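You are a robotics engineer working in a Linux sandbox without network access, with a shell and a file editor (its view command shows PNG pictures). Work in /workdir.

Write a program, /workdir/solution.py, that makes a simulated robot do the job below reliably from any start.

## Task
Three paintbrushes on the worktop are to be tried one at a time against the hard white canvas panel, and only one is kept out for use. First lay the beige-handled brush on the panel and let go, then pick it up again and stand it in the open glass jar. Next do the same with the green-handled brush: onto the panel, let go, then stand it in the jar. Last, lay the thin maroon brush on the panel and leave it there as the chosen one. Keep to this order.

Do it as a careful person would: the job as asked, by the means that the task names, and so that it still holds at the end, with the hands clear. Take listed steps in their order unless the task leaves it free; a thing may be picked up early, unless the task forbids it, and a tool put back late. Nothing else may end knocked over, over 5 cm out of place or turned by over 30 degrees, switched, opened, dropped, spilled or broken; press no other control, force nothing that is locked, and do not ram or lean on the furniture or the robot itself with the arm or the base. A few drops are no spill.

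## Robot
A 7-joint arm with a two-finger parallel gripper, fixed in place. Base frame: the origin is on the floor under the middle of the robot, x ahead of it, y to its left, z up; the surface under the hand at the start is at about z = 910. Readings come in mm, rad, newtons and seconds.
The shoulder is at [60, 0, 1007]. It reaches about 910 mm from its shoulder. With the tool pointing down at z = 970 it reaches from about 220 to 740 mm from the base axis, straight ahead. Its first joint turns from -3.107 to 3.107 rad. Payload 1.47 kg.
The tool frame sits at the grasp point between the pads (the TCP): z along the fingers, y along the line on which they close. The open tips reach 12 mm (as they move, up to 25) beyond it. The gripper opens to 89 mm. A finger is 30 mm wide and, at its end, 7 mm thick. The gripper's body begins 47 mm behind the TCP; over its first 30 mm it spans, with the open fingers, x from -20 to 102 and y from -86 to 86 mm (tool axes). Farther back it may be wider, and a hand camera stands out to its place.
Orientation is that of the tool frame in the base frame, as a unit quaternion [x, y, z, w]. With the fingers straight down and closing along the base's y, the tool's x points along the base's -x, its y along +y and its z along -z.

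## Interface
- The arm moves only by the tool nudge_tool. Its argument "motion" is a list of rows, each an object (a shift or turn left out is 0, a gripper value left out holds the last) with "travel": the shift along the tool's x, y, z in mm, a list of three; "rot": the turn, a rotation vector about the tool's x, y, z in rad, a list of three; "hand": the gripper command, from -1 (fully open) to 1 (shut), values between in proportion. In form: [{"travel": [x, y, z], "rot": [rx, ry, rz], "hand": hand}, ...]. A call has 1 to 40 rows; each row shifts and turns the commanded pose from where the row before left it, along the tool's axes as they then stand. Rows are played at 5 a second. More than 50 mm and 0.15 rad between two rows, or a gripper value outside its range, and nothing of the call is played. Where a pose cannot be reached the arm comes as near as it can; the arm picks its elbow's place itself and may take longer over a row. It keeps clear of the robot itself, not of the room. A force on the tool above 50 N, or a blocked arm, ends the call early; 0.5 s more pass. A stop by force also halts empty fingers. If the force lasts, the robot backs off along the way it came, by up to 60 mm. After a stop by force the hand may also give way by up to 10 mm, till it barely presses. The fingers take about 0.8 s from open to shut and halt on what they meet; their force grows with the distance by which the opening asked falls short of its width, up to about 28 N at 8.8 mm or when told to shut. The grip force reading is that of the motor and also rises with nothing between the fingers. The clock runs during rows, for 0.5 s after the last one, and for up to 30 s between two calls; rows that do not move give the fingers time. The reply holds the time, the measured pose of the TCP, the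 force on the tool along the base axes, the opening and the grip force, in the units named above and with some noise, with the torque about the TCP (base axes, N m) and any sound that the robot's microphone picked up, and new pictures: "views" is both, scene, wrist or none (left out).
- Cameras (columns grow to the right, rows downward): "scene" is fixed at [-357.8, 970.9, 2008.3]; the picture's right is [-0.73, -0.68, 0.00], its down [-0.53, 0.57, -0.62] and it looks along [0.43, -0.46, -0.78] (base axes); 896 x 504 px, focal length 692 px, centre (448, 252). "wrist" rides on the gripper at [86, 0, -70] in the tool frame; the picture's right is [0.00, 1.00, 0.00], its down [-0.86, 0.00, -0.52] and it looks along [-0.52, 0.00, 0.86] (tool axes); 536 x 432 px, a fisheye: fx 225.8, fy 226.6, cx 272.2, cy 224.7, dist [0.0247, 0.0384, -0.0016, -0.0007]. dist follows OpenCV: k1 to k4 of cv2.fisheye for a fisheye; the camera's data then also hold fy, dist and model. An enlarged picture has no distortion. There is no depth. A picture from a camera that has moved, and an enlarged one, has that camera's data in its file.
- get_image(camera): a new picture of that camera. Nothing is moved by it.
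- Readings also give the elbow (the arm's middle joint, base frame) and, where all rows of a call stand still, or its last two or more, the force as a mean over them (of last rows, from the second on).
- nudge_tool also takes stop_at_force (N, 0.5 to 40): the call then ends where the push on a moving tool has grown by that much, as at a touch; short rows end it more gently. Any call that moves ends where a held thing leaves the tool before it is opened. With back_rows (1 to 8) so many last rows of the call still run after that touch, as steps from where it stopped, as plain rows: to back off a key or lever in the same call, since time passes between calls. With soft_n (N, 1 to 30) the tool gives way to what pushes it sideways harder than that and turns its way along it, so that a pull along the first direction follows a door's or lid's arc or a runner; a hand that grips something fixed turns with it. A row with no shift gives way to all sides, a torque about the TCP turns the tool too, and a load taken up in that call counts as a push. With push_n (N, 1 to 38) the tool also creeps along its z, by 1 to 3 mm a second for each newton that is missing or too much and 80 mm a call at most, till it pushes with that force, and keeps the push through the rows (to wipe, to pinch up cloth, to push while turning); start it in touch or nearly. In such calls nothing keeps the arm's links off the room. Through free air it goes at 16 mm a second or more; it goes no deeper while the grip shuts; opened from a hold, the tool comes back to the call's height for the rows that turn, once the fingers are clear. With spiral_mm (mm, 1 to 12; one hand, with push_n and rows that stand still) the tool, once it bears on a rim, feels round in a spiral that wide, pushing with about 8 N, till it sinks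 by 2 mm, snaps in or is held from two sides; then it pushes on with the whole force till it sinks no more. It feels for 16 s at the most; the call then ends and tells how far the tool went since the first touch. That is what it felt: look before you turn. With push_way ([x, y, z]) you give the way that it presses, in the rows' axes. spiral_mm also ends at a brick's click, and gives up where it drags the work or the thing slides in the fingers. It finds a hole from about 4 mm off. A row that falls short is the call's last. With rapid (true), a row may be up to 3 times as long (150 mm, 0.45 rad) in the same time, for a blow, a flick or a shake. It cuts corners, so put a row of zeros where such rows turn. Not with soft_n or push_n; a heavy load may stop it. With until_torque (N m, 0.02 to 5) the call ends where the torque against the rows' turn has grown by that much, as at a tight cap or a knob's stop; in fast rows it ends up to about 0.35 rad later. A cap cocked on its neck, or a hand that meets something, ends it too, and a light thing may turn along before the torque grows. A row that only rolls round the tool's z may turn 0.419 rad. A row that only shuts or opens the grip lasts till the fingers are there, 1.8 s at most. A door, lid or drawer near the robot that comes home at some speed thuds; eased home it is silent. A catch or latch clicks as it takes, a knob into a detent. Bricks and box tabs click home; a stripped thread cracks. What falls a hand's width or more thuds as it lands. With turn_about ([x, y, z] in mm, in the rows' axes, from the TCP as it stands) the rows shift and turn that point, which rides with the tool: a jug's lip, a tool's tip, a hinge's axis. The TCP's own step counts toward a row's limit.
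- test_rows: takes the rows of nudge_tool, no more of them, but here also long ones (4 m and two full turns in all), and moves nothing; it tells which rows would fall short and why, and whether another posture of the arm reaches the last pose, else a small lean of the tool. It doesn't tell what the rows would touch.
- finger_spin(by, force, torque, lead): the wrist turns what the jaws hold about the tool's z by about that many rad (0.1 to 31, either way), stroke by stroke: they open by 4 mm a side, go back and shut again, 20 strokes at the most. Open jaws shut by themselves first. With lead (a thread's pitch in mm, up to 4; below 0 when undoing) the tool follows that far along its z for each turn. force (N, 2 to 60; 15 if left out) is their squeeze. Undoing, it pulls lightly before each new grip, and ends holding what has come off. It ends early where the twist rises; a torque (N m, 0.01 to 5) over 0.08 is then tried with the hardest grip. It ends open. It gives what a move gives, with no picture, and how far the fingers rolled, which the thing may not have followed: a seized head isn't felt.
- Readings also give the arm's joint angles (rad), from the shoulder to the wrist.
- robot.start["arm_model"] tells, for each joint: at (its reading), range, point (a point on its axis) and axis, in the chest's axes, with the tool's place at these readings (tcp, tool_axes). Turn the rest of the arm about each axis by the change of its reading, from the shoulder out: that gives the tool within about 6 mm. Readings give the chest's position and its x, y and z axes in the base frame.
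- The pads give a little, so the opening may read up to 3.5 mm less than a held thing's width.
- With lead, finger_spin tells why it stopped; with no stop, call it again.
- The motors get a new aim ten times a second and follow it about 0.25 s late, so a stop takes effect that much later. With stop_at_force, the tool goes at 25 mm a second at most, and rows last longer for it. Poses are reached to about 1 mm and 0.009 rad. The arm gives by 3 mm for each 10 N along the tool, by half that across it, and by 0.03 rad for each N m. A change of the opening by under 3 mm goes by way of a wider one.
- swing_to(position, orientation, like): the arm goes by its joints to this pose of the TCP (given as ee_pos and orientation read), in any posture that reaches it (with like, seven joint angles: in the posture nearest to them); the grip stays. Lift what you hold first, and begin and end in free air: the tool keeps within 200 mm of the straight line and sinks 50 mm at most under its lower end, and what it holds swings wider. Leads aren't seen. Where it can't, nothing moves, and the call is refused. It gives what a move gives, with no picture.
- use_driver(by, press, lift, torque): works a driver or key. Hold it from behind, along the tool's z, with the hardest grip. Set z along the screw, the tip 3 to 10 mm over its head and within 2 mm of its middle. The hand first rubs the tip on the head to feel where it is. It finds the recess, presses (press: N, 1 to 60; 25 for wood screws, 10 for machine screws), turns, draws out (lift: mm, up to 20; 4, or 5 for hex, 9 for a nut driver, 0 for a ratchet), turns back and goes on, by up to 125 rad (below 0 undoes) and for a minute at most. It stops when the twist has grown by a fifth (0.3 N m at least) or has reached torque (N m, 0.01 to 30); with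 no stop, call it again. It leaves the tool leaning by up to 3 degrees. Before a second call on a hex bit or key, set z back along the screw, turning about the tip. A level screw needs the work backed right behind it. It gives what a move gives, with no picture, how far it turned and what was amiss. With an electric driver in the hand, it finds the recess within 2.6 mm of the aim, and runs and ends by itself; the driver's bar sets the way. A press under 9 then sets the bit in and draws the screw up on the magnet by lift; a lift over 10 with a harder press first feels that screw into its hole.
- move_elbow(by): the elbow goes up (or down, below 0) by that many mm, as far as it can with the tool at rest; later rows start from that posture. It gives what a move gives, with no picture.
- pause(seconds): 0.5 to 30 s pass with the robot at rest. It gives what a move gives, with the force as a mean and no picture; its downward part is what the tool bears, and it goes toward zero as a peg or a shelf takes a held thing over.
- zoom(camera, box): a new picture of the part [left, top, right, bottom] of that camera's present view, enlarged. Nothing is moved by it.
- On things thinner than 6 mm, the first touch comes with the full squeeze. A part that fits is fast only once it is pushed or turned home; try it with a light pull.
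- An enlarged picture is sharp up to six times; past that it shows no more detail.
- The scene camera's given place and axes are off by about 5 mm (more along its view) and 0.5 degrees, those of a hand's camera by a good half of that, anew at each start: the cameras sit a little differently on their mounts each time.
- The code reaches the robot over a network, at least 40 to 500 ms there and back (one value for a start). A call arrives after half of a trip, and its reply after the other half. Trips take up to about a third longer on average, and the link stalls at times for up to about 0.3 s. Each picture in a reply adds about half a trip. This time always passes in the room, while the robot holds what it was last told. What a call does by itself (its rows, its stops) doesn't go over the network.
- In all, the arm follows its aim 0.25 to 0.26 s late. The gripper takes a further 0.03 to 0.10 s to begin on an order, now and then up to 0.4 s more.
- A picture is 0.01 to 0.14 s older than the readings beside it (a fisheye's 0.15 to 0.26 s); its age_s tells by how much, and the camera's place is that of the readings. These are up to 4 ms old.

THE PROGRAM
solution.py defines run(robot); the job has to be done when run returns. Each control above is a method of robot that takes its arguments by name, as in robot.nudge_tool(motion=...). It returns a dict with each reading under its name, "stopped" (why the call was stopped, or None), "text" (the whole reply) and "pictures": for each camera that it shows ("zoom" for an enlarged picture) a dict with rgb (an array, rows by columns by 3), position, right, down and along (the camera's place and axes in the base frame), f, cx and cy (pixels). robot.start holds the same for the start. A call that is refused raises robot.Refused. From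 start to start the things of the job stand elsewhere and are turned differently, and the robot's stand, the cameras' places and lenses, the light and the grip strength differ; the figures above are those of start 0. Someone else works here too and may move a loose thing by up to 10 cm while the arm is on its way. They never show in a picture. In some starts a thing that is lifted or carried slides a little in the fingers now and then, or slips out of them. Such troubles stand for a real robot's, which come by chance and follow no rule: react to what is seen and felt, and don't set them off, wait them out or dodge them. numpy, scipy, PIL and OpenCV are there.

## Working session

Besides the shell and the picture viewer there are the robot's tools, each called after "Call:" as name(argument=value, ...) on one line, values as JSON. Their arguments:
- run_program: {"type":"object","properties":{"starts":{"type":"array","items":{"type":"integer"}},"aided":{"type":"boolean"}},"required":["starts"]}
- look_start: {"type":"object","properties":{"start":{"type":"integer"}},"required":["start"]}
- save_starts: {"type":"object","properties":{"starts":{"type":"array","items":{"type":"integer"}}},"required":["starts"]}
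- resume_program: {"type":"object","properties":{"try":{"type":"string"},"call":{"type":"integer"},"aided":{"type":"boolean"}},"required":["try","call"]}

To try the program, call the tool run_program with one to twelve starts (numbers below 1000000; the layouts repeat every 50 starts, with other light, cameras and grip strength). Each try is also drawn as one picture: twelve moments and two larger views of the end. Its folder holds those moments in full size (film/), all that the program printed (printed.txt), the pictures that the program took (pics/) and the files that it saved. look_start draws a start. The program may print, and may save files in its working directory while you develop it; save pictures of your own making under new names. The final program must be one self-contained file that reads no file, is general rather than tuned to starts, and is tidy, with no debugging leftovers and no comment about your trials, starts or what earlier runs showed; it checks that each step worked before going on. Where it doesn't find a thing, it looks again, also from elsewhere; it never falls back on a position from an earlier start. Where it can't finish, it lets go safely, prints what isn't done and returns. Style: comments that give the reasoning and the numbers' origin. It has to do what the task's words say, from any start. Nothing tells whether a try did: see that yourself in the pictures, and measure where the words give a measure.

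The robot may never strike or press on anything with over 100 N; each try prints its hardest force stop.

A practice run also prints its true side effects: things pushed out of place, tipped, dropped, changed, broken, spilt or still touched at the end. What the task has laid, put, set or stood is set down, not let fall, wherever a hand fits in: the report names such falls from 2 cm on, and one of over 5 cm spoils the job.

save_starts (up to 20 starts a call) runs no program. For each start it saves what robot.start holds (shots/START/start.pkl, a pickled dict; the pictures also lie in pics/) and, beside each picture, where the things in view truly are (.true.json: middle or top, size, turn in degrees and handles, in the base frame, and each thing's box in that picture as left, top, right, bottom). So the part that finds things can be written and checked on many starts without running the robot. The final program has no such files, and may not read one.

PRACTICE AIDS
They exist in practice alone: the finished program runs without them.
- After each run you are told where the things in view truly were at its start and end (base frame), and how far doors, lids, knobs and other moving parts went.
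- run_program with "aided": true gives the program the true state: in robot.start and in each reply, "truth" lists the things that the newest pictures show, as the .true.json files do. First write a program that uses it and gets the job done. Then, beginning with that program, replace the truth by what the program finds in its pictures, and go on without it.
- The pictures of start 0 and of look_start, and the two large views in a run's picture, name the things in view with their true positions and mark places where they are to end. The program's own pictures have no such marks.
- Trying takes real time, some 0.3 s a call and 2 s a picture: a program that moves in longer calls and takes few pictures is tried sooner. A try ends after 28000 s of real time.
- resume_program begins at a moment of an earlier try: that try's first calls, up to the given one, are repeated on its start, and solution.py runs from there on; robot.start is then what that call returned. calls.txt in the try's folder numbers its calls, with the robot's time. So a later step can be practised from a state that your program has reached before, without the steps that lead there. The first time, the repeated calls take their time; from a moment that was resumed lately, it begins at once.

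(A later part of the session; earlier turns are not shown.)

```bash
cd /workdir; md5sum solution.py; wc -l solution.py dev/parts/*.py; diff -r dev/parts dev/parts_v6; cat dev/build.sh
```

```text
54fa5772dab22c66581bad13b48b58b6  solution.py
  1675 solution.py
   398 dev/parts/1_base.py
   436 dev/parts/2_find.py
   350 dev/parts/3_plan.py
    77 dev/parts/4_hand.py
   447 dev/parts/5_job.py
  3383 total
diff -r dev/parts/2_find.py dev/parts_v6/2_find.py
51,54d50
< def lies(pose):
<     return abs(pose.axis[2]) < 0.1
< 
< 
56,57c52
<     """With its tail on the jar's floor, a brush can lean by 30 degrees at most."""
<     return pose.axis[2] > 0.85
---
>     return pose.axis[2] > 0.5
255,282d249
< 
< 
< def find_propped_brush(brush, views, grid):
<     """A brush that has fallen with one end up: against a thing, or across the jar's neck."""
<     # Level by level, the small spots that have its colour from all sides.
<     spots = []
<     for z in np.arange(TOP + 10, TOP + 200, 8):
<         level = colour_at(views, brush.colour, grid.points(z))
<         spots += [(value, *grid.point(column, row, z))
<                   for column, row, value in peaks(level - cv2.blur(level, (9, 9)), 3, 6)]
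<     spots = np.array(sorted(spots)[-30:])[:, 1:]
< 
<     def pose_of(x):
<         # Flatter than this it lies, and steeper it stands.
<         rise = np.copysign(np.clip(np.abs(x[..., 4:]), 0.17, 0.95), x[..., 4:])
<         return Pose(x[..., :3], np.cos(rise) * heading(x[..., 3]) + np.sin(rise) * UP)
< 
<     def best_of(centres, axes):
<         guesses = np.column_stack([centres, bearing(axes), np.arcsin(axes[:, 2])])
<         return pose_of(climb(lambda x: brush_evidence(brush, views, pose_of(x))[0], guesses,
<                              (2, 2, 2, 0.025, 0.025)))
< 
<     # Lines through any two spots are tried first, then the place and way round on the best.
<     a, b = (spots[k] for k in combinations(*[range(len(spots))] * 2))
<     pose = best_of((a + b) / 2, unit(b - a))
<     ahead, way = combinations(range(-90, 91, 3), (1, -1))
<     pose = best_of(along(pose, ahead), np.outer(way, pose.axis))
<     return pose, brush_evidence(brush, views, pose)[1]
#!/bin/sh
cd /workdir/dev
if [ "$1" = final ]; then cat parts/*.py > ../solution.py
elif [ "$1" = faults ]; then (cat parts/*.py debug.py; echo "KINDS, SEED = '$2', ${3:-0}"; cat faults.py) > ../solution.py
else cat parts/*.py debug.py > ../solution.py; fi
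python -m py_compile ../solution.py && wc -l ../solution.py
```

```bash
cd /workdir/dev/parts; cat 0*.py 1*.py
```

```text
"""Try three paintbrushes on a canvas panel: stand two in a jar, leave the third.

The hand first surveys the worktop and calibrates both cameras on its paint
splashes. Every later step is planned against a model of what was seen, looked
at again just before contact, ended by touch, and checked in new pictures.

Lengths are in mm and angles in rad, in the base frame unless noted otherwise.
"""

import contextlib
import copy
import itertools
from collections import namedtuple

import cv2
import numpy as np
from scipy.optimize import least_squares
from scipy.spatial.transform import Rotation

# ----------------------------------------------------------------------------
# Dimensions. The worktop's height and the gripper's figures are from the task's
# description; the sizes of things and furniture are measured in pictures.
# ----------------------------------------------------------------------------

TOP = 910.0                  # height of the worktop
WALL = 620.0                 # from the worktop's front edge to the wall
SHELF = 375.0                # from that edge to the front of the shelf above
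SHELF_Z = 1380.0             # height of the shelf's underside
PANEL = (178.0, 127.0, 4.0)  # length, width, thickness
JAR_RADIUS = 36.0            # of its body, outside
JAR_MOUTH = 24.5             # radius of its neck, inside
JAR_RIM, JAR_FLOOR = TOP + 103.0, TOP + 4.0
FULL_OPENING = 89.0
UP = np.array([0.0, 0.0, 1.0])


class Setback(Exception):
    """A step did not work out; the job looks around and tries it again."""


class Lost(Setback):
    """A thing is nowhere to be seen, from any side."""


# ----------------------------------------------------------------------------
# Geometry. All of it works on single vectors and on stacks of them alike.
# ----------------------------------------------------------------------------

def norm(v):
    return np.linalg.norm(v, axis=-1)


def unit(v):
    return v / np.maximum(norm(v), 1e-9)[..., None]


def heading(angle):
    """Level unit vector at this angle from the base's x."""
    return np.stack([np.cos(angle), np.sin(angle), np.zeros_like(angle)], -1)


def bearing(v):
    return np.arctan2(v[..., 1], v[..., 0])


def at_height(p, z):
    return np.asarray(p, float) * [1, 1, 0] + np.multiply.outer(z, UP)


def apply(R, v):
    return np.einsum("...ij,...j->...i", R, v)


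def turn_between(R0, R1):
    """Rotation vector, in base axes, that takes R0 to R1."""
    return Rotation.from_matrix(R1 @ np.swapaxes(R0, -1, -2)).as_rotvec()


def ramp(x, low, high):
    return np.clip((x - low) / (high - low), 0, 1)


def combinations(*options):
    """Every combination of the options, as one array for each of them."""
    return [column.ravel() for column in np.meshgrid(*options, indexing="ij")]


# ----------------------------------------------------------------------------
# The arm
# ----------------------------------------------------------------------------

def tip_reach(opening):
    """How far the fingertips stand beyond the TCP.

    The fingers swing on 55 mm links; this gives the stated 12 mm when open and
    25 mm when nearly shut.
    """
    return np.sqrt(55.0 ** 2 - (opening / 2 - 9.0) ** 2) - 30.0


def hand_balls(opening):
    """The hand as balls (x, y, z, radius) in the tool frame, the pads first."""
    half, tip = opening / 2, tip_reach(opening)
    pads = [(x, side * (half + 5.5), tip - back, 5.5)
            for side in (1, -1) for x in (-9, 0, 9) for back in (6, 15, 24)]
    links = [(x, side * y, z, r) for side in (1, -1) for x, y, z, r in (
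        (-6, half + 11, tip - 38, 11), (6, half + 11, tip - 38, 11),
        (0, half + 19, tip - 58, 18), (0, 0.65 * half + 41, 0.6 * tip - 76, 18),
        (0, 29, -68, 24), (0, 20, -97, 35), (0, 15, -126, 39), (0, 44, -160, 14))]
    body = [(0, 0, -68, 24), (0, 0, -160, 44), (-45, 0, -95, 29)]
    camera = [(91, 0, -78, 20), (68, 0, -92, 12), (48, 0, -108, 12)]
    return np.array(pads + links + body + camera, float)


PAD_BALLS = 18                         # how many of the balls are the pads
PAD = np.array([0.0, 0.0, 18.0])       # where the pads hold what they took off a surface
CAMERA = np.array([86.0, 0.0, -70.0])  # the hand's camera, in the tool frame


def place_balls(balls, p, R):
    """Balls given in the tool frame, for tool poses p, R."""
    centres = p[..., None, :] + balls[..., :3] @ np.swapaxes(R, -1, -2)
    radii = np.broadcast_to(balls[..., 3:], centres.shape[:-1] + (1,))
    return np.concatenate([centres, radii], -1)


class Arm:
    """Kinematics from robot.start["arm_model"], for stacks of postures."""

    def __init__(self, start):
        model, chest = start["arm_model"], np.array(start["chest position"])
        self.rest = np.array(model["at"])
        self.low, self.high = np.array(model["range"]).T
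        self.axes = unit(np.array(model["axis"], float))
        self.points = np.array(model["point"]) + chest
        self.tcp = np.array(model["tcp"]) + chest
        self.tool = np.array(model["tool_axes"]).T
        self.shoulder = self.points[1]

    def forward(self, q):
        """TCP, tool axes, and each joint's point and axis."""
        R = np.broadcast_to(np.eye(3), (len(q), 3, 3))
        shift, points, axes = np.zeros((len(q), 3)), [], []
        for point, axis, angle in zip(self.points, self.axes, (q - self.rest).T):
            points.append(R @ point + shift)
            axes.append(R @ axis)
            K, angle = np.cross(np.eye(3), axis), angle[:, None, None]
            R = R @ (np.eye(3) + np.sin(angle) * K + (1 - np.cos(angle)) * (K @ K))
            shift = points[-1] - R @ point
        return R @ self.tcp + shift, R @ self.tool, np.stack(points, 1), np.stack(axes, 1)

    def solve(self, p, R, q, rounds):
        """Postures for the poses by least joint motion, as nudge_tool finds them.

        With R = None the tool may turn as it likes.
        """
        lever = 300.0    # weighs mm against rad: about the length of a link
        for _ in range(rounds):
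            tcp, tool, points, axes = self.forward(q)
            error = np.hstack([(p - tcp) / lever, turn_between(tool, tool if R is None else R)])
            J = np.concatenate([np.cross(axes, tcp[:, None] - points) / lever, axes], -1)
            if R is None:
                J[..., 3:] *= 0.1
            gram = np.swapaxes(J, 1, 2) @ J + 1e-3 * np.eye(6)
            step = (J @ np.linalg.solve(gram, error[..., None]))[..., 0]
            q = q + step / np.maximum(1, np.abs(step).max(1, keepdims=True) / 0.5)
        return q, norm(error) < 0.005

    def postures(self, p, R):
        """Several postures for each pose: the index of the pose, and the joints."""
        index, swivel, wrist = combinations(range(len(p)), (-0.8, 0.0, 0.8), (0.9, -0.7))
        q = np.tile([0, 0.2, 0, 1.5, 0, 0, 0.0], (len(index), 1))
        q[:, 0] = bearing(p[index] - 200 * R[index, :, 2] - self.shoulder) + swivel
        q[:, 2], q[:, 5] = -swivel, wrist
        # Start the last joint at the roll that suits the pose best.
        spin = np.swapaxes(self.forward(q)[1], 1, 2) @ R[index]
        q[:, 6] = np.arctan2(spin[:, 1, 0] - spin[:, 0, 1], spin[:, 0, 0] + spin[:, 1, 1])
        q, found = self.solve(p[index], R[index], q, 22)
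        middle = (self.low + self.high) / 2
        q = (q - middle + np.pi) % (2 * np.pi) + middle - np.pi
        found &= self.slack(q) > 0
        return index[found], q[found]

    def slack(self, q):
        """How far the joints are from their stops, and the elbow from stretched or folded."""
        # The links have a crank, so the arm is stretched at an elbow angle of 0.42.
        stops = np.minimum(q - self.low, self.high - q).min(-1) - 0.12
        return np.minimum(stops, np.minimum(q[..., 3] - 0.55, 2.75 - q[..., 3]))

    def balls(self, q):
        """The links as balls, sized from pictures of the arm."""
        _, _, P, A = self.forward(q)
        wrist, forearm = P[:, 4], A[:, 4]
        crown, flange = P[:, 6] - 95 * A[:, 6], P[:, 6] - 30 * A[:, 6]
        links = [(P[:, 1], P[:, 2] - 50 * A[:, 3], 70),
                 (P[:, 3] - 70 * A[:, 3], P[:, 3] + 20 * A[:, 3], 60),
                 (wrist - 280 * forearm, wrist - 140 * forearm, 52),
                 (wrist - 110 * forearm - 35 * A[:, 5], wrist - 60 * A[:, 5], 46),
                 (wrist, crown, 49), (wrist, flange, 46), (crown, flange, 46)]
        return np.stack([np.column_stack([a + t * (b - a), np.full(len(q), radius)])
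                         for a, b, radius in links for t in (0, 0.5, 1)], 1)


# ----------------------------------------------------------------------------
# Pictures
# ----------------------------------------------------------------------------

def interpolate(image, pixels):
    """An image's values at these pixels; 0 outside it."""
    flat = pixels.astype(np.float32).reshape(-1, 2)
    # remap wants a map of under 32767 columns, so the list is folded into rows.
    folded = np.resize(flat, (len(flat) // 1024 + 1, 1024, 2))
    values = cv2.remap(np.asarray(image, np.float32), folded, None, cv2.INTER_LINEAR)
    values = values.reshape((-1,) + image.shape[2:])[:len(flat)]
    return values.reshape(pixels.shape[:-1] + image.shape[2:])


class Lens:
    """Where a camera is and how it maps points to pixels."""

    def __init__(self, data, correction):
        self.data = data
        self.fisheye = data.get("model") == "fisheye"
        self.focal = np.array([data["f"], data.get("fy", data["f"])])
        self.centre = np.array([data["cx"], data["cy"]])
        self.size = np.array(data["rgb"].shape[1::-1])
        self.correct(correction)

    def correct(self, correction):
        """Shift and turn the stated pose, along the camera's own axes."""
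        stated = np.column_stack([self.data[k] for k in ("right", "down", "along")])
        self.position = self.data["position"] + stated @ correction[:3]
        self.axes = stated @ Rotation.from_rotvec(correction[3:]).as_matrix()

    def bend(self, angle):
        """A fisheye's picture radius, in focal lengths, for an angle off its axis."""
        return angle * np.polyval([*self.data["dist"][::-1], 1], angle ** 2)

    def project(self, points):
        local = (points - self.position) @ self.axes
        flat, depth = local[..., :2], local[..., 2]
        if self.fisheye:
            angle = np.arctan2(norm(flat), depth)
            flat, valid = unit(flat) * self.bend(angle)[..., None], angle < 1.1
        else:
            flat, valid = flat / np.maximum(depth, 1)[..., None], depth > 1
        return np.where(valid[..., None], self.centre + self.focal * flat, -1e4)

    def rays(self, pixels):
        flat = (pixels - self.centre) / self.focal
        if self.fisheye:
            table = np.linspace(0, 1.5, 300)
            angle = np.interp(norm(flat), self.bend(table), table)
            flat = unit(flat) * np.tan(angle)[..., None]
        return unit(flat @ self.axes[:, :2].T + self.axes[:, 2])

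    def on_level(self, pixels, z):
        rays = self.rays(pixels)
        return self.position + rays * ((z - self.position[2]) / rays[..., 2:])


class View(Lens):
    """A picture, with the parts masked that the robot itself covers."""

    def __init__(self, camera, data, correction, robot_balls):
        super().__init__(data, correction)
        self.camera = camera
        self.matches = {}
        pixels = np.stack(np.meshgrid(*[np.arange(0.5, n, 2) for n in self.size]), -1)
        rays, centres = self.rays(pixels), robot_balls[:, :3] - self.position
        # A ball hides the rays within its cone; 2 mm are added for the model's error.
        cone = np.sqrt(np.maximum(norm(centres) ** 2 - (robot_balls[:, 3] + 2) ** 2, 1))
        free = np.array([(row @ centres.T < cone).all(-1) for row in rays])
        if self.fisheye:
            free &= rays @ self.axes[:, 2] > np.cos(1.08)    # its picture ends in a circle
        self.free = cv2.resize(free.astype(np.float32), tuple(self.size))
        # Colours are kept as log ratios to the worktop's white, the commonest bright
        # colour. That takes out each camera's exposure and cast.
        rgb = data["rgb"].astype(np.float32) + 8
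        room = rgb[::2, ::2][free] if free.any() else rgb[0]
        grey = room.min(1)
        low, high = np.percentile(grey, (65, 92))
        self.shade = np.log(rgb / np.median(room[(grey >= low) & (grey <= high)], 0))

    def match(self, colour):
        """How well each pixel fits the colour, from 0 to 1."""
        if colour not in self.matches:
            red, green, blue = np.moveaxis(self.shade, 2, 0)
            chroma = (red - (green + blue) / 2) + 0.866j * (green - blue)
            chroma = chroma * np.exp(-1j * np.radians(colour.hue))
            light = self.shade.mean(2)
            fit = (ramp(chroma.real, 0.3 * colour.strength, colour.strength)
                   * ramp(colour.spread * chroma.real + 0.08 - np.abs(chroma.imag), 0, 0.08)
                   * ramp(light - colour.darkest, 0, 0.2) * ramp(colour.lightest - light, 0, 0.3))
            self.matches = {colour: fit.astype(np.float32)}    # one at a time spares memory
        return self.matches[colour]

    def sample(self, image, points):
        return interpolate(image, self.project(points))

    def sees(self, points):
        return self.sample(self.free, points) > 0.99


class Grid:
    """A level raster of points about a centre, for pictures seen from straight above."""

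    def __init__(self, centre, along, half_sizes, step):
        self.step, self.along, self.across = step, along, np.cross(UP, along)
        a, b = np.meshgrid(*[np.arange(-h, h + step, step) for h in half_sizes])
        self.flat = (at_height(centre, 0.0) + a[..., None] * along
                     + b[..., None] * self.across)

    def points(self, z):
        return self.flat + z * UP

    def point(self, column, row, z):
        steps = np.multiply.outer(column, self.along) + np.multiply.outer(row, self.across)
        return self.flat[0, 0] + self.step * steps + z * UP

    def sample(self, image, points):
        axes = np.column_stack([self.along, self.across]) / self.step
        return interpolate(image, (points - self.flat[0, 0]) @ axes)


def find_front_edge(views):
    """The worktop's front edge: its inward normal and its distance from the base.

    It is the longest straight line with the dark floor on the robot's side and
    the white top beyond.
    """
    angles, distances = np.radians(np.arange(-180, 180)), np.arange(150, 560, 4.0)
    rise = np.zeros((len(angles), len(distances) - 4))
    for view in views:
        whiteness = np.minimum(np.exp(view.shade.min(2)), 1)
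        for a, angle in enumerate(angles):
            points = (heading(angle) * distances[:, None, None] + TOP * UP
                      + heading(angle + np.pi / 2) * np.arange(-500, 501, 20.0)[:, None])
            white, seen = view.sample(whiteness, points), view.sees(points)
            rise[a] += ((white[4:] - white[:-4]) * (seen[4:] & seen[:-4])).sum(1)
    a, d = np.unravel_index(np.argmax(rise), rise.shape)
    return heading(angles[a]), distances[d + 2]


def match_splashes(views, grid):
    """Pixels that show the same spot of the worktop, for each pair of views."""
    half, reach = 16, 24     # in grid steps; the reach covers the scene camera's error
    points = grid.points(TOP)
    maps = [cv2.GaussianBlur(v.sample(v.shade, points), (0, 0), 1) for v in views]
    box = np.ones((2 * half + 5,) * 2, np.uint8)
    whole = [cv2.erode(np.uint8(v.sees(points)), box, borderValue=0) for v in views]
    pairs = []
    for i, j in itertools.combinations(range(len(views)), 2):
        room = np.pad((whole[i] & whole[j])[half + reach:-half - reach,
                                            half + reach:-half - reach], half + reach)
        corners = cv2.goodFeaturesToTrack(maps[i].mean(2), 80, 0.02, half, mask=room,
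                                          blockSize=half)
        found = []
        for x, y in [] if corners is None else corners[:, 0].astype(int):
            patch = maps[i][y - half:y + half + 1, x - half:x + half + 1]
            area = maps[j][y - half - reach:y + half + reach + 1,
                           x - half - reach:x + half + reach + 1]
            fit = cv2.matchTemplate(area, patch, cv2.TM_CCOEFF_NORMED)
            _, best, _, (u, v) = cv2.minMaxLoc(fit[1:-1, 1:-1])
            if best > 0.92:
                # A parabola through the peak and its neighbours refines the match.
                du, dv = [(c - a) / (2 * (2 * b - a - c) + 1e-9)
                          for a, b, c in (fit[v + 1, u:u + 3], fit[v:v + 3, u + 1])]
                found.append((x, y, x + u + 1 + du - reach, y + v + 1 + dv - reach))
        if found:
            x0, y0, x1, y1 = np.array(found).T
            pairs.append((views[i], views[i].project(grid.point(x0, y0, TOP)),
                          views[j], views[j].project(grid.point(x1, y1, TOP))))
    return pairs


def calibrate(views, grid):
    """Corrections to both cameras' poses that make all views agree on the worktop."""
    # The stated errors: 5 mm and 0.5 degrees (more along the view), the hand's half that.
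    spread = np.array([3, 3, 3, .005, .005, .005, 5, 5, 10, .009, .009, .009])
    pairs = match_splashes(views, grid)

    def corrections(x):
        return {"wrist": (x * spread)[:6], "scene": (x * spread)[6:]}

    def misfit(x):
        for view in views:
            view.correct(corrections(x)[view.camera])
        gaps = [(a.on_level(pa, TOP) - b.on_level(pb, TOP))[:, :2].ravel()
                for a, pa, b, pb in pairs]
        return np.concatenate(gaps + [0.5 * x])

    # The wide first pass finds the basin; the second drops matches on raised things.
    x = np.zeros(12)
    for scale in (4.0, 0.6):
        x = least_squares(misfit, x, loss="cauchy", f_scale=scale).x
    misfit(x)
    return corrections(x)cat: '0*.py': No such file or directory
```

```bash
cd /workdir/dev/parts; cat 2_find.py
```

```text
# ----------------------------------------------------------------------------
# Finding things. Each finder scores a shape against all given views at once, so
# glare or a hidden part in one view does no harm.
# ----------------------------------------------------------------------------

# Hue in degrees, its tolerance as a slope, the chroma that counts in full, and
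# the limits of lightness; all in the log ratios of View.shade.
Colour = namedtuple("Colour", "hue spread strength darkest lightest")
BEIGE = Colour(42, 0.12, 0.42, -1.1, 0.3)
GREEN = Colour(143, 0.35, 0.30, -2.6, 0.0)
MAROON = Colour(0, 0.35, 0.10, -2.6, -0.25)
ORANGE = Colour(35, 0.15, 0.90, -1.9, 0.1)

# Outline: the radius at distances from the brush's middle, from tail to bristles.
# The coloured handle ends at the ferrule.
Brush = namedtuple("Brush", "name colour stations radii ferrule")
FLAT = (-120, -50, 0, 20, 53, 65, 93, 120), (3.0, 5.2, 6.5, 6.8, 5.2, 5.2, 9.5, 11.0), 53
THIN = (-100, -50, 0, 20, 54, 86, 100), (2.0, 3.1, 4.1, 4.3, 3.4, 2.6, 2.6), 54
BEIGE_BRUSH = Brush("beige brush", BEIGE, *FLAT)
GREEN_BRUSH = Brush("green brush", GREEN, *FLAT)
MAROON_BRUSH = Brush("maroon brush", MAROON, *THIN)
BRUSHES = BEIGE_BRUSH, GREEN_BRUSH, MAROON_BRUSH    # in the task's order

# A brush's middle and its axis toward the bristles, or the panel's middle and
# its long side.
Pose = namedtuple("Pose", "centre axis")

RANDOM = np.random.default_rng(0)
# Added to a score where the thing was last seen, as it is mostly still there. It
# is half of the least score that counts as a sighting, so it can't make one alone.
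STAY = 0.08


def radius_at(brush, s):
    return np.interp(s, brush.stations, brush.radii)


def along(pose, s):
    """Points at these distances along the axis."""
    return pose.centre[..., None, :] + np.asarray(s)[:, None] * pose.axis[..., None, :]


def shift_between(brush, a, b):
    """How far the ends of a brush are apart in two poses."""
    ends = [brush.stations[0], brush.stations[-1]]
    return norm(along(a, ends) - along(b, ends)).max(-1)


def lies(pose):
    return abs(pose.axis[2]) < 0.1


def stands(pose):
    """With its tail on the jar's floor, a brush can lean by 30 degrees at most."""
    return pose.axis[2] > 0.85


def station(grasp):
    """Where on a brush the pads are, for its pose in the tool frame."""
    return ((PAD - grasp.centre) * grasp.axis).sum(-1)


def climb(score, guesses, steps):
    """The best parameters near the guesses, by a random search that narrows."""
    for scale in (1.0, 1.0, 0.6, 0.35, 0.2, 0.1):
        best = guesses[np.argsort(-score(guesses))[:6]]
        noise = RANDOM.normal(size=(30,) + best.shape) * np.multiply(steps, scale)
        guesses = np.vstack([best, *(best + noise)])
    return guesses[np.argmax(score(guesses))]


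def peaks(score, count, radius):
    """The highest (column, row, value) of a map, at least radius cells apart."""
    score, found = score.astype(np.float32), []
    for _ in range(count):
        _, value, _, place = cv2.minMaxLoc(score)
        found.append((*place, value))
        cv2.circle(score, place, int(radius), -1.0, -1)
    return found


def blend(views, points, read):
    """Mean of read(view) over the views that see each point."""
    total, count = 0, 0
    for view in views:
        seen = view.sees(points)
        total, count = total + seen * read(view), count + seen
    # The added half view keeps what only one view shows from counting in full.
    return total / (count + 0.5)


def colour_at(views, colour, points):
    return blend(views, points, lambda view: view.sample(view.match(colour), points))


def brush_evidence(brush, views, pose, drift=None, tcp=None):
    """A score for placing a brush at the poses, and the share of its handle that fits.

    The handle has to have its colour, with none of it on either side. The head
    has to stand out from its sides, which tells it from the tail. The steps at
    the tail, the ferrule and the bristles' tip fix the place along the axis.
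    Drift tells how far to one side each camera shows it; tcp is for a held brush.
    """
    tail, tip = brush.stations[0], brush.stations[-1]
    inward = np.array([5, 1.5, -1.5, -5])
    parts = [np.linspace(tail + 4, brush.ferrule - 4, 24), tail + inward, brush.ferrule - inward,
             np.linspace(brush.ferrule + 12, tip - 8, 6), tip - 1 - inward]
    s, cuts = np.concatenate(parts), np.cumsum([len(part) for part in parts])
    radius, axis = radius_at(brush, s)[:, None], along(pose, s)
    # Three points across the brush and one on each side of it. The ferrule's edge
    # is a ring, so there they are raised onto the surface that faces the camera.
    offsets = np.hstack([radius * [-0.6, 0, 0.6], (radius + 2.5) * [-1, 1]])
    at_ferrule = np.abs(s - brush.ferrule) < 6
    lifts = radius * [0.8, 1, 0.8, 0, 0] * at_ferrule[:, None]
    direction = pose.axis[..., None, :]
    score = shown = visible = 0
    for view in views:
        side = unit(np.cross(direction, axis - view.position))
        aside = offsets if drift is None else offsets + drift[view.camera][..., None, None]
        points = (axis[..., None, :] + aside[..., None] * side[..., None, :]
                  + lifts[..., None] * np.cross(direction, side)[..., None, :])
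        pixels = view.project(points)
        colour = interpolate(view.match(brush.colour), pixels)
        shade = interpolate(view.shade, pixels)
        handle = colour[..., :3].mean(-1) - colour[..., 3:].max(-1)
        if tcp is not None:
            # In the fingers' shadow the handle is nearly black; only the ferrule stays grey.
            grey = ramp(shade.mean(-1), -1.6, -1.2) * ramp(np.ptp(shade, axis=-1), 0.6, 0.35)
            # Both sides of the ferrule go by one rule, or the change of rule would be a step.
            shaded = norm(along(pose, np.where(at_ferrule, brush.ferrule, s)) - tcp) < 40
            handle = np.where(shaded, 1 - grey[..., :3].mean(-1), handle)
        contrast = norm(shade[..., :3, None, :] - shade[..., None, 3:, :]).min(-1).mean(-1)
        fit = np.where(np.arange(len(s)) < cuts[2], handle, ramp(contrast, 0.15, 0.6))
        fits, seen = np.split(fit, cuts[:-1], -1), np.split(view.sees(axis), cuts[:-1], -1)
        # Means rather than sums, or a pose would gain by sliding into view. Seen
        # end-on, any patch of the colour would fit, and the steps are blurred.
        broadside = norm(np.cross(pose.axis, unit(pose.centre - view.position)))
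        for k, weight in ((0, 1.0), (3, 0.25)):
            mean = (fits[k] * seen[k]).sum(-1) / (seen[k].sum(-1) + 1)
            score = score + weight * mean * ramp(broadside, 0.1, 0.3)
        for k, weight in ((1, 0.35), (2, 0.35), (4, 0.2)):
            step = fits[k] @ [0.5, 0.5, -0.5, -0.5] - 0.25
            score = score + weight * step * seen[k].all(-1) * ramp(broadside, 0.3, 0.6)
        shown, visible = shown + (fits[0] * seen[0]).sum(-1), visible + seen[0].sum(-1)
    return score, shown / (visible + 4)


def over_panel(panel, point):
    offset = point - panel.centre
    return ((np.abs(offset @ panel.axis) < PANEL[0] / 2)
            & (np.abs(offset @ np.cross(UP, panel.axis)) < PANEL[1] / 2))


def find_lying_brush(brush, views, grid, panel, last=None):
    """A brush that lies on the worktop or on the panel."""
    rest = TOP + radius_at(brush, 20)
    colour = colour_at(views, brush.colour, grid.points(rest + PANEL[2] / 2))
    # A bar as long as the handle, less its flanks, is tried in every direction.
    angles, bar = np.radians(np.arange(0, 180, 4)), Grid(0 * UP, grid.along, (80, 80), grid.step)
    fit, turn = np.full(colour.shape, -1.0), np.zeros(colour.shape)
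    for angle in angles:
        length, width = (np.abs(bar.flat @ heading(way)) for way in (angle, angle + np.pi / 2))
        core, flank = (length < 75) & (width < 4), (length < 75) & (width > 9) & (width < 15)
        new = cv2.filter2D(colour, -1, core / core.sum() - flank / flank.sum())
        fit, turn = np.maximum(fit, new), np.where(new > fit, angle, turn)
    lines = [(*grid.point(column, row, 0.0)[:2], turn[row, column], 0)
             for column, row, _ in peaks(fit, 4, 40 / grid.step)]
    if last is not None:
        lines += [(*last.centre[:2], bearing(last.axis), drift) for drift in (-5, -2.5, 0, 2.5, 5)]

    def pose_of(x):
        spot = at_height(x[..., :3], TOP)
        return Pose(at_height(spot, rest + PANEL[2] * over_panel(panel, spot)), heading(x[..., 2]))

    # The cameras may still be a thin handle's width apart; it lies midway between them.
    def evidence(x):
        return brush_evidence(brush, views, pose_of(x), {"wrist": x[..., 3], "scene": -x[..., 3]})

    # With its ends hidden, a handle fits either way round; it is mostly as it was.
    def score(x):
        moved = 0 if last is None else np.minimum(shift_between(brush, last, pose_of(x)) / 30, 1)
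        return evidence(x)[0] - 0.3 * moved - 0.03 * np.abs(x[..., 3])

    # The passes settle the line, each camera's share of it, then the place and way round.
    lengthwise = combinations(range(-90, 91, 3), 0, 0, (0, np.pi))
    sideways = combinations(0, range(-7, 8), range(-7, 8), 0)
    for ahead, aside, apart, flip in (lengthwise, sideways, lengthwise):
        guesses = []
        for x, y, angle, drift in lines:
            spot = x + 1j * y + (ahead + 1j * aside) * np.exp(1j * angle)
            guesses += zip(spot.real, spot.imag, angle + flip, (drift + apart) * np.cos(flip))
        best = climb(score, np.array(guesses), (2, 2, 0.025, 1.5))
        lines = [best]
    return pose_of(best), evidence(best)[1]


def find_held_brush(brush, views, grasp, p, R):
    """How a brush sits in the fingers now, in the tool frame.

    Between the flat pads it can slide, shift and pivot in the tool's x-z plane,
    and its round belly lets it skew a little out of that plane.
    """
    grip = grasp.centre + station(grasp) * grasp.axis
    normal = np.cross([0, 1, 0], grasp.axis)

    def in_hand(x):
        slide, shift, pivot, skew = np.moveaxis(x[..., :4, None], -2, 0)
        axis = unit(np.cos(pivot) * grasp.axis + np.sin(pivot) * normal + skew * [0, 1, 0])
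        reach = slide - station(grasp)
        return Pose(grip + shift * normal + reach * axis, axis)

    def evidence(x):
        held = in_hand(x)
        pose = Pose(p + held.centre @ R.T, held.axis @ R.T)
        return brush_evidence(brush, views, pose, {"wrist": x[..., 4], "scene": x[..., 5]}, p)

    # The hand's camera lies in that plane and hardly sees a pivot, and the scene
    # camera is up to 3 mm off this far above the worktop. So where the pictures
    # leave it open, a pull keeps the grasp as it was. It takes a knock to pivot a
    # brush, but then any angle is as likely, so that part of the pull is capped.
    def score(x):
        return (evidence(x)[0] - 0.05 * norm(x / (6, 2, np.inf, 0.04, 3, 3))
                - np.minimum(2.5 * np.abs(x[..., 2]), 0.4))

    # The grasp as it was is refined first, then weighed against slides and pivots.
    best, three = np.zeros(6), np.array([-1, 0, 1])
    for changes in (combinations(4 * three, 0, 0, 0.015 * three, 1.2 * three, 3 * three),
                    combinations(range(-48, 49, 3), 0, np.arange(-36, 37) * 0.025, 0, 0, 0)):
        best = climb(score, best + np.column_stack(changes), (2, 1, 0.015, 0.006, 0.5, 1.5))
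    return in_hand(best), evidence(best)[1]


def standing_pose(brush, jar, offsets):
    """A brush in the jar, from where its tail is on the floor and its handle in the mouth."""
    def within(offset, radius):
        return (offset * np.minimum(1, radius / (norm(offset) + 1e-9))[..., None]) @ np.eye(2, 3)

    tail = at_height(jar, JAR_FLOOR) + within(offsets[..., :2], JAR_RADIUS - 3)
    axis = unit(at_height(jar, JAR_RIM) + within(offsets[..., 2:], JAR_MOUTH - 2) - tail)
    return Pose(tail - brush.stations[0] * axis, axis)


def find_standing_brush(brush, views, jar):
    """A brush that leans in the jar, its tail against the wall and its handle on the rim."""
    def evidence(x):
        return brush_evidence(brush, views, standing_pose(brush, jar, x))

    a, b = combinations(*[np.radians(np.arange(0, 360, 10))] * 2)
    guesses = np.hstack([29 * heading(a)[:, :2], 18 * heading(b)[:, :2]])
    best = climb(lambda x: evidence(x)[0], guesses, (4, 4, 2, 2))
    # Half of the handle is behind glass, which washes its colour out.
    return standing_pose(brush, jar, best), 3 * evidence(best)[1]


def find_propped_brush(brush, views, grid):
    """A brush that has fallen with one end up: against a thing, or across the jar's neck."""
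    # Level by level, the small spots that have its colour from all sides.
    spots = []
    for z in np.arange(TOP + 10, TOP + 200, 8):
        level = colour_at(views, brush.colour, grid.points(z))
        spots += [(value, *grid.point(column, row, z))
                  for column, row, value in peaks(level - cv2.blur(level, (9, 9)), 3, 6)]
    spots = np.array(sorted(spots)[-30:])[:, 1:]

    def pose_of(x):
        # Flatter than this it lies, and steeper it stands.
        rise = np.copysign(np.clip(np.abs(x[..., 4:]), 0.17, 0.95), x[..., 4:])
        return Pose(x[..., :3], np.cos(rise) * heading(x[..., 3]) + np.sin(rise) * UP)

    def best_of(centres, axes):
        guesses = np.column_stack([centres, bearing(axes), np.arcsin(axes[:, 2])])
        return pose_of(climb(lambda x: brush_evidence(brush, views, pose_of(x))[0], guesses,
                             (2, 2, 2, 0.025, 0.025)))

    # Lines through any two spots are tried first, then the place and way round on the best.
    a, b = (spots[k] for k in combinations(*[range(len(spots))] * 2))
    pose = best_of((a + b) / 2, unit(b - a))
    ahead, way = combinations(range(-90, 91, 3), (1, -1))
    pose = best_of(along(pose, ahead), np.outer(way, pose.axis))
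    return pose, brush_evidence(brush, views, pose)[1]


def edge_directions(views, grid, z, full, thin_lines=False):
    """Edges in the level z as complex numbers of twice their normal's angle.

    Doubling makes both sides of a line add up. A contrast of `full` for each
    grid step counts in full, so that bold splashes don't outweigh faint edges.
    """
    points = grid.points(z)

    def read(view):
        light = view.sample(view.shade.mean(2), points)
        if thin_lines:
            disc = cv2.getStructuringElement(cv2.MORPH_ELLIPSE, (5, 5))
            light = cv2.morphologyEx(light, cv2.MORPH_BLACKHAT, disc)
        light = cv2.GaussianBlur(light, (0, 0), 0.7)
        slope = (cv2.Sobel(light, -1, 1, 0) + 1j * cv2.Sobel(light, -1, 0, 1)) / 8
        return slope ** 2 / (np.abs(slope) ** 2 + full ** 2)

    return blend(views, points, read)


def correlate(image, template):
    """Agreement of a real or complex map with a template, at each place."""
    return sum(cv2.filter2D(np.float32(part(image)), -1, np.float32(part(template)),
                            borderType=cv2.BORDER_CONSTANT)
               for part in (np.real, np.imag) if part(template).any())


def plane(half, step):
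    """Places about a template's middle, as complex numbers."""
    ticks = np.arange(-(half // step), half // step + 1) * step
    return ticks + 1j * ticks[:, None]


def bell(distance, width):
    """A band along an outline, with a sum of 1."""
    band = np.exp(-0.5 * (distance / width) ** 2)
    return band / band.sum()


def ring_score(views, grid, rings, full, thin_lines):
    """How well each place fits as the middle of level rings, given as (height, radius)."""
    place = plane(40, grid.step)
    return np.mean([correlate(edge_directions(views, grid, TOP + height, full, thin_lines),
                              bell(np.abs(place) - radius, 1.4) * np.exp(2j * np.angle(place)))
                    for height, radius in rings], 0)


def find_jar(views, grid, last=None):
    """The glass shows as thin dark rings at its rim and at the bead below it."""
    score = ring_score(views, grid, ((102, 26), (88, 28)), 0.04, True)
    if last is not None:
        score += STAY * (norm(grid.points(TOP) - last) < 10)
    (column, row, value), = peaks(score, 1, 0)
    return grid.point(column, row, TOP), value


def find_panel(views, grid, last=None):
    """The panel is as white as the worktop: it is four faint edges around a blank."""
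    points = grid.points(TOP + PANEL[2] / 2)
    edges = edge_directions(views, grid, TOP + PANEL[2] / 2, 0.015)
    seen = blend(views, points, lambda view: 1.0)
    # The hand's shadow takes up to 0.6 off the white; anything darker isn't the canvas.
    dark = blend(views, points,
                 lambda view: ramp(view.sample(view.shade.min(2), points), -0.6, -0.9))
    blank = (seen > 0) * np.maximum(1 - 0.6 * np.abs(edges) - dark, 0)
    # The best place for each turn of the outline is a first guess.
    place = plane(115, grid.step)
    guesses = [(*last.centre[:2], bearing(last.axis))] if last else []
    for angle in np.radians(np.arange(0, 180, 3)):
        turned = place * np.exp(-1j * angle)
        a, b = np.abs(turned.real) - PANEL[0] / 2, np.abs(turned.imag) - PANEL[1] / 2
        outside = np.maximum(a, b)
        normal = np.sign(a - b) * np.exp(2j * angle)
        outline = (bell(outside, 1.5) - bell(outside + 6, 1.5)) * normal
        fit = correlate(edges, outline) * correlate(blank, (outside < -5) / np.sum(outside < -5))
        guesses += [(*grid.point(column, row, 0.0)[:2], bearing(grid.along) + angle)
                    for column, row, _ in peaks(fit, 3, 20)]
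    # Points on the four sides and inside, as complex numbers along and across the panel.
    normals, t = 1j ** np.arange(4)[:, None], np.linspace(-0.95, 0.95, 24)
    sides = normals * (np.array([PANEL[:2], PANEL[1::-1]] * 2) / 2 @ [np.ones(24), 1j * t])
    inside = (80 * t[::2] + 55j * t[::2, None]).ravel()

    def score(x):
        turn = np.exp(1j * x[:, 2, None, None])

        def at(image, local):
            spot = x[:, 0, None, None] + 1j * x[:, 1, None, None] + turn * local
            return grid.sample(image, np.stack([spot.real, spot.imag, 0 * spot.real], -1))

        def edge(local):
            expected = (turn * normals * np.exp(-1j * bearing(grid.along))) ** 2
            return at(edges.real, local) * expected.real + at(edges.imag, local) * expected.imag

        # No such edge may run just inside, which keeps the fit off the panel's shadow.
        fit = (edge(sides) - np.maximum(edge(sides - 4.5 * normals), 0)).mean(-1)
        # The roots make four faint sides worth more than two bold ones.
        fit = np.sqrt(np.maximum(fit, 0) / (at(seen, sides).mean(-1) + 0.2)).mean(-1) ** 2
        stays = last and ((norm(x[:, :2] - last.centre[:2]) < 10)
                          & (np.abs(heading(x[:, 2]) @ last.axis) > 0.995))
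        return fit * at(blank, inside).mean((1, 2)) + (STAY * stays if last else 0)

    best = climb(score, np.array(guesses), (1.5, 1.5, 0.015))
    return Pose(at_height(best, TOP + PANEL[2]), heading(best[2])), score(best[None])[0]


def column_score(views, grid, slices):
    """How well each place fits a stack of discs, given as (colour, height, radius)."""
    place, score = plane(40, grid.step), 1
    for colour, height, radius in slices:
        disc = np.abs(place) < radius
        level = colour_at(views, colour, grid.points(TOP + height))
        score = score * correlate(level, disc / disc.sum())
    return np.maximum(score, 0) ** (1 / len(slices))


def cylinder(centre, radius, bottom, top):
    """An upright obstacle, with its heights counted from the worktop."""
    return (*centre[:2], radius, TOP + bottom, TOP + top)


def find_bystanders(views, grid, jar):
    """Cylinders around the things that stand higher than a fingertip."""
    cylinders, taken = [], [jar]

    def claim(score, least):
        # Two things can't stand within 55 mm of each other.
        for place in taken:
            score = score * (norm(grid.points(TOP) - place) > 55)
        (column, row, value), = peaks(score, 1, 0)
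        if value > least:
            taken.append(grid.point(column, row, TOP))
        return taken[-1:] if value > least else []

    for mister in claim(column_score(views, grid, ((GREEN, 70, 25), (GREEN, 100, 25),
                                                   (GREEN, 130, 14), (ORANGE, 162, 14))), 0.2):
        # Its orange trigger and nozzle tell which way its flat body and head lie.
        ways = heading(np.radians(np.arange(0, 360, 5)))
        marks = [colour_at(views, ORANGE, mister + out * ways + height * UP)
                 for out, height in ((42, 162), (42, 175), (40, 186), (52, 214))]
        way = ways[np.argmax(cv2.blur(np.sum(marks, 0), (1, 3)))]
        cylinders += [cylinder(mister + out * way, 28, 0, 120) for out in (-14, 14)]
        cylinders += [cylinder(mister + out * way, radius, 120, 226)
                      for out, radius in ((-24, 21), (-2, 21), (20, 18), (43, 16))]
    for pump in claim(column_score(views, grid, ((GREEN, 90, 40), (GREEN, 115, 40))), 0.2):
        # Its white spout can't be told from the wall, so it gets room on all sides.
        cylinders += [cylinder(pump, 48, 0, 200), cylinder(pump, 78, 165, 200)]
    for stamp in claim(column_score(views, grid, ((BEIGE, 15, 14), (BEIGE, 62, 12))), 0.2):
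        cylinders += [cylinder(stamp, 35, 0, 25), cylinder(stamp, 20, 0, 80)]
    cups = ring_score(views, grid, ((52, 30), (1, 22)), 0.02, False)
    for cup in claim(cups, 0.15) + claim(cups, 0.15):
        cylinders.append(cylinder(cup, 32, 0, 53))
    return cylinders
```

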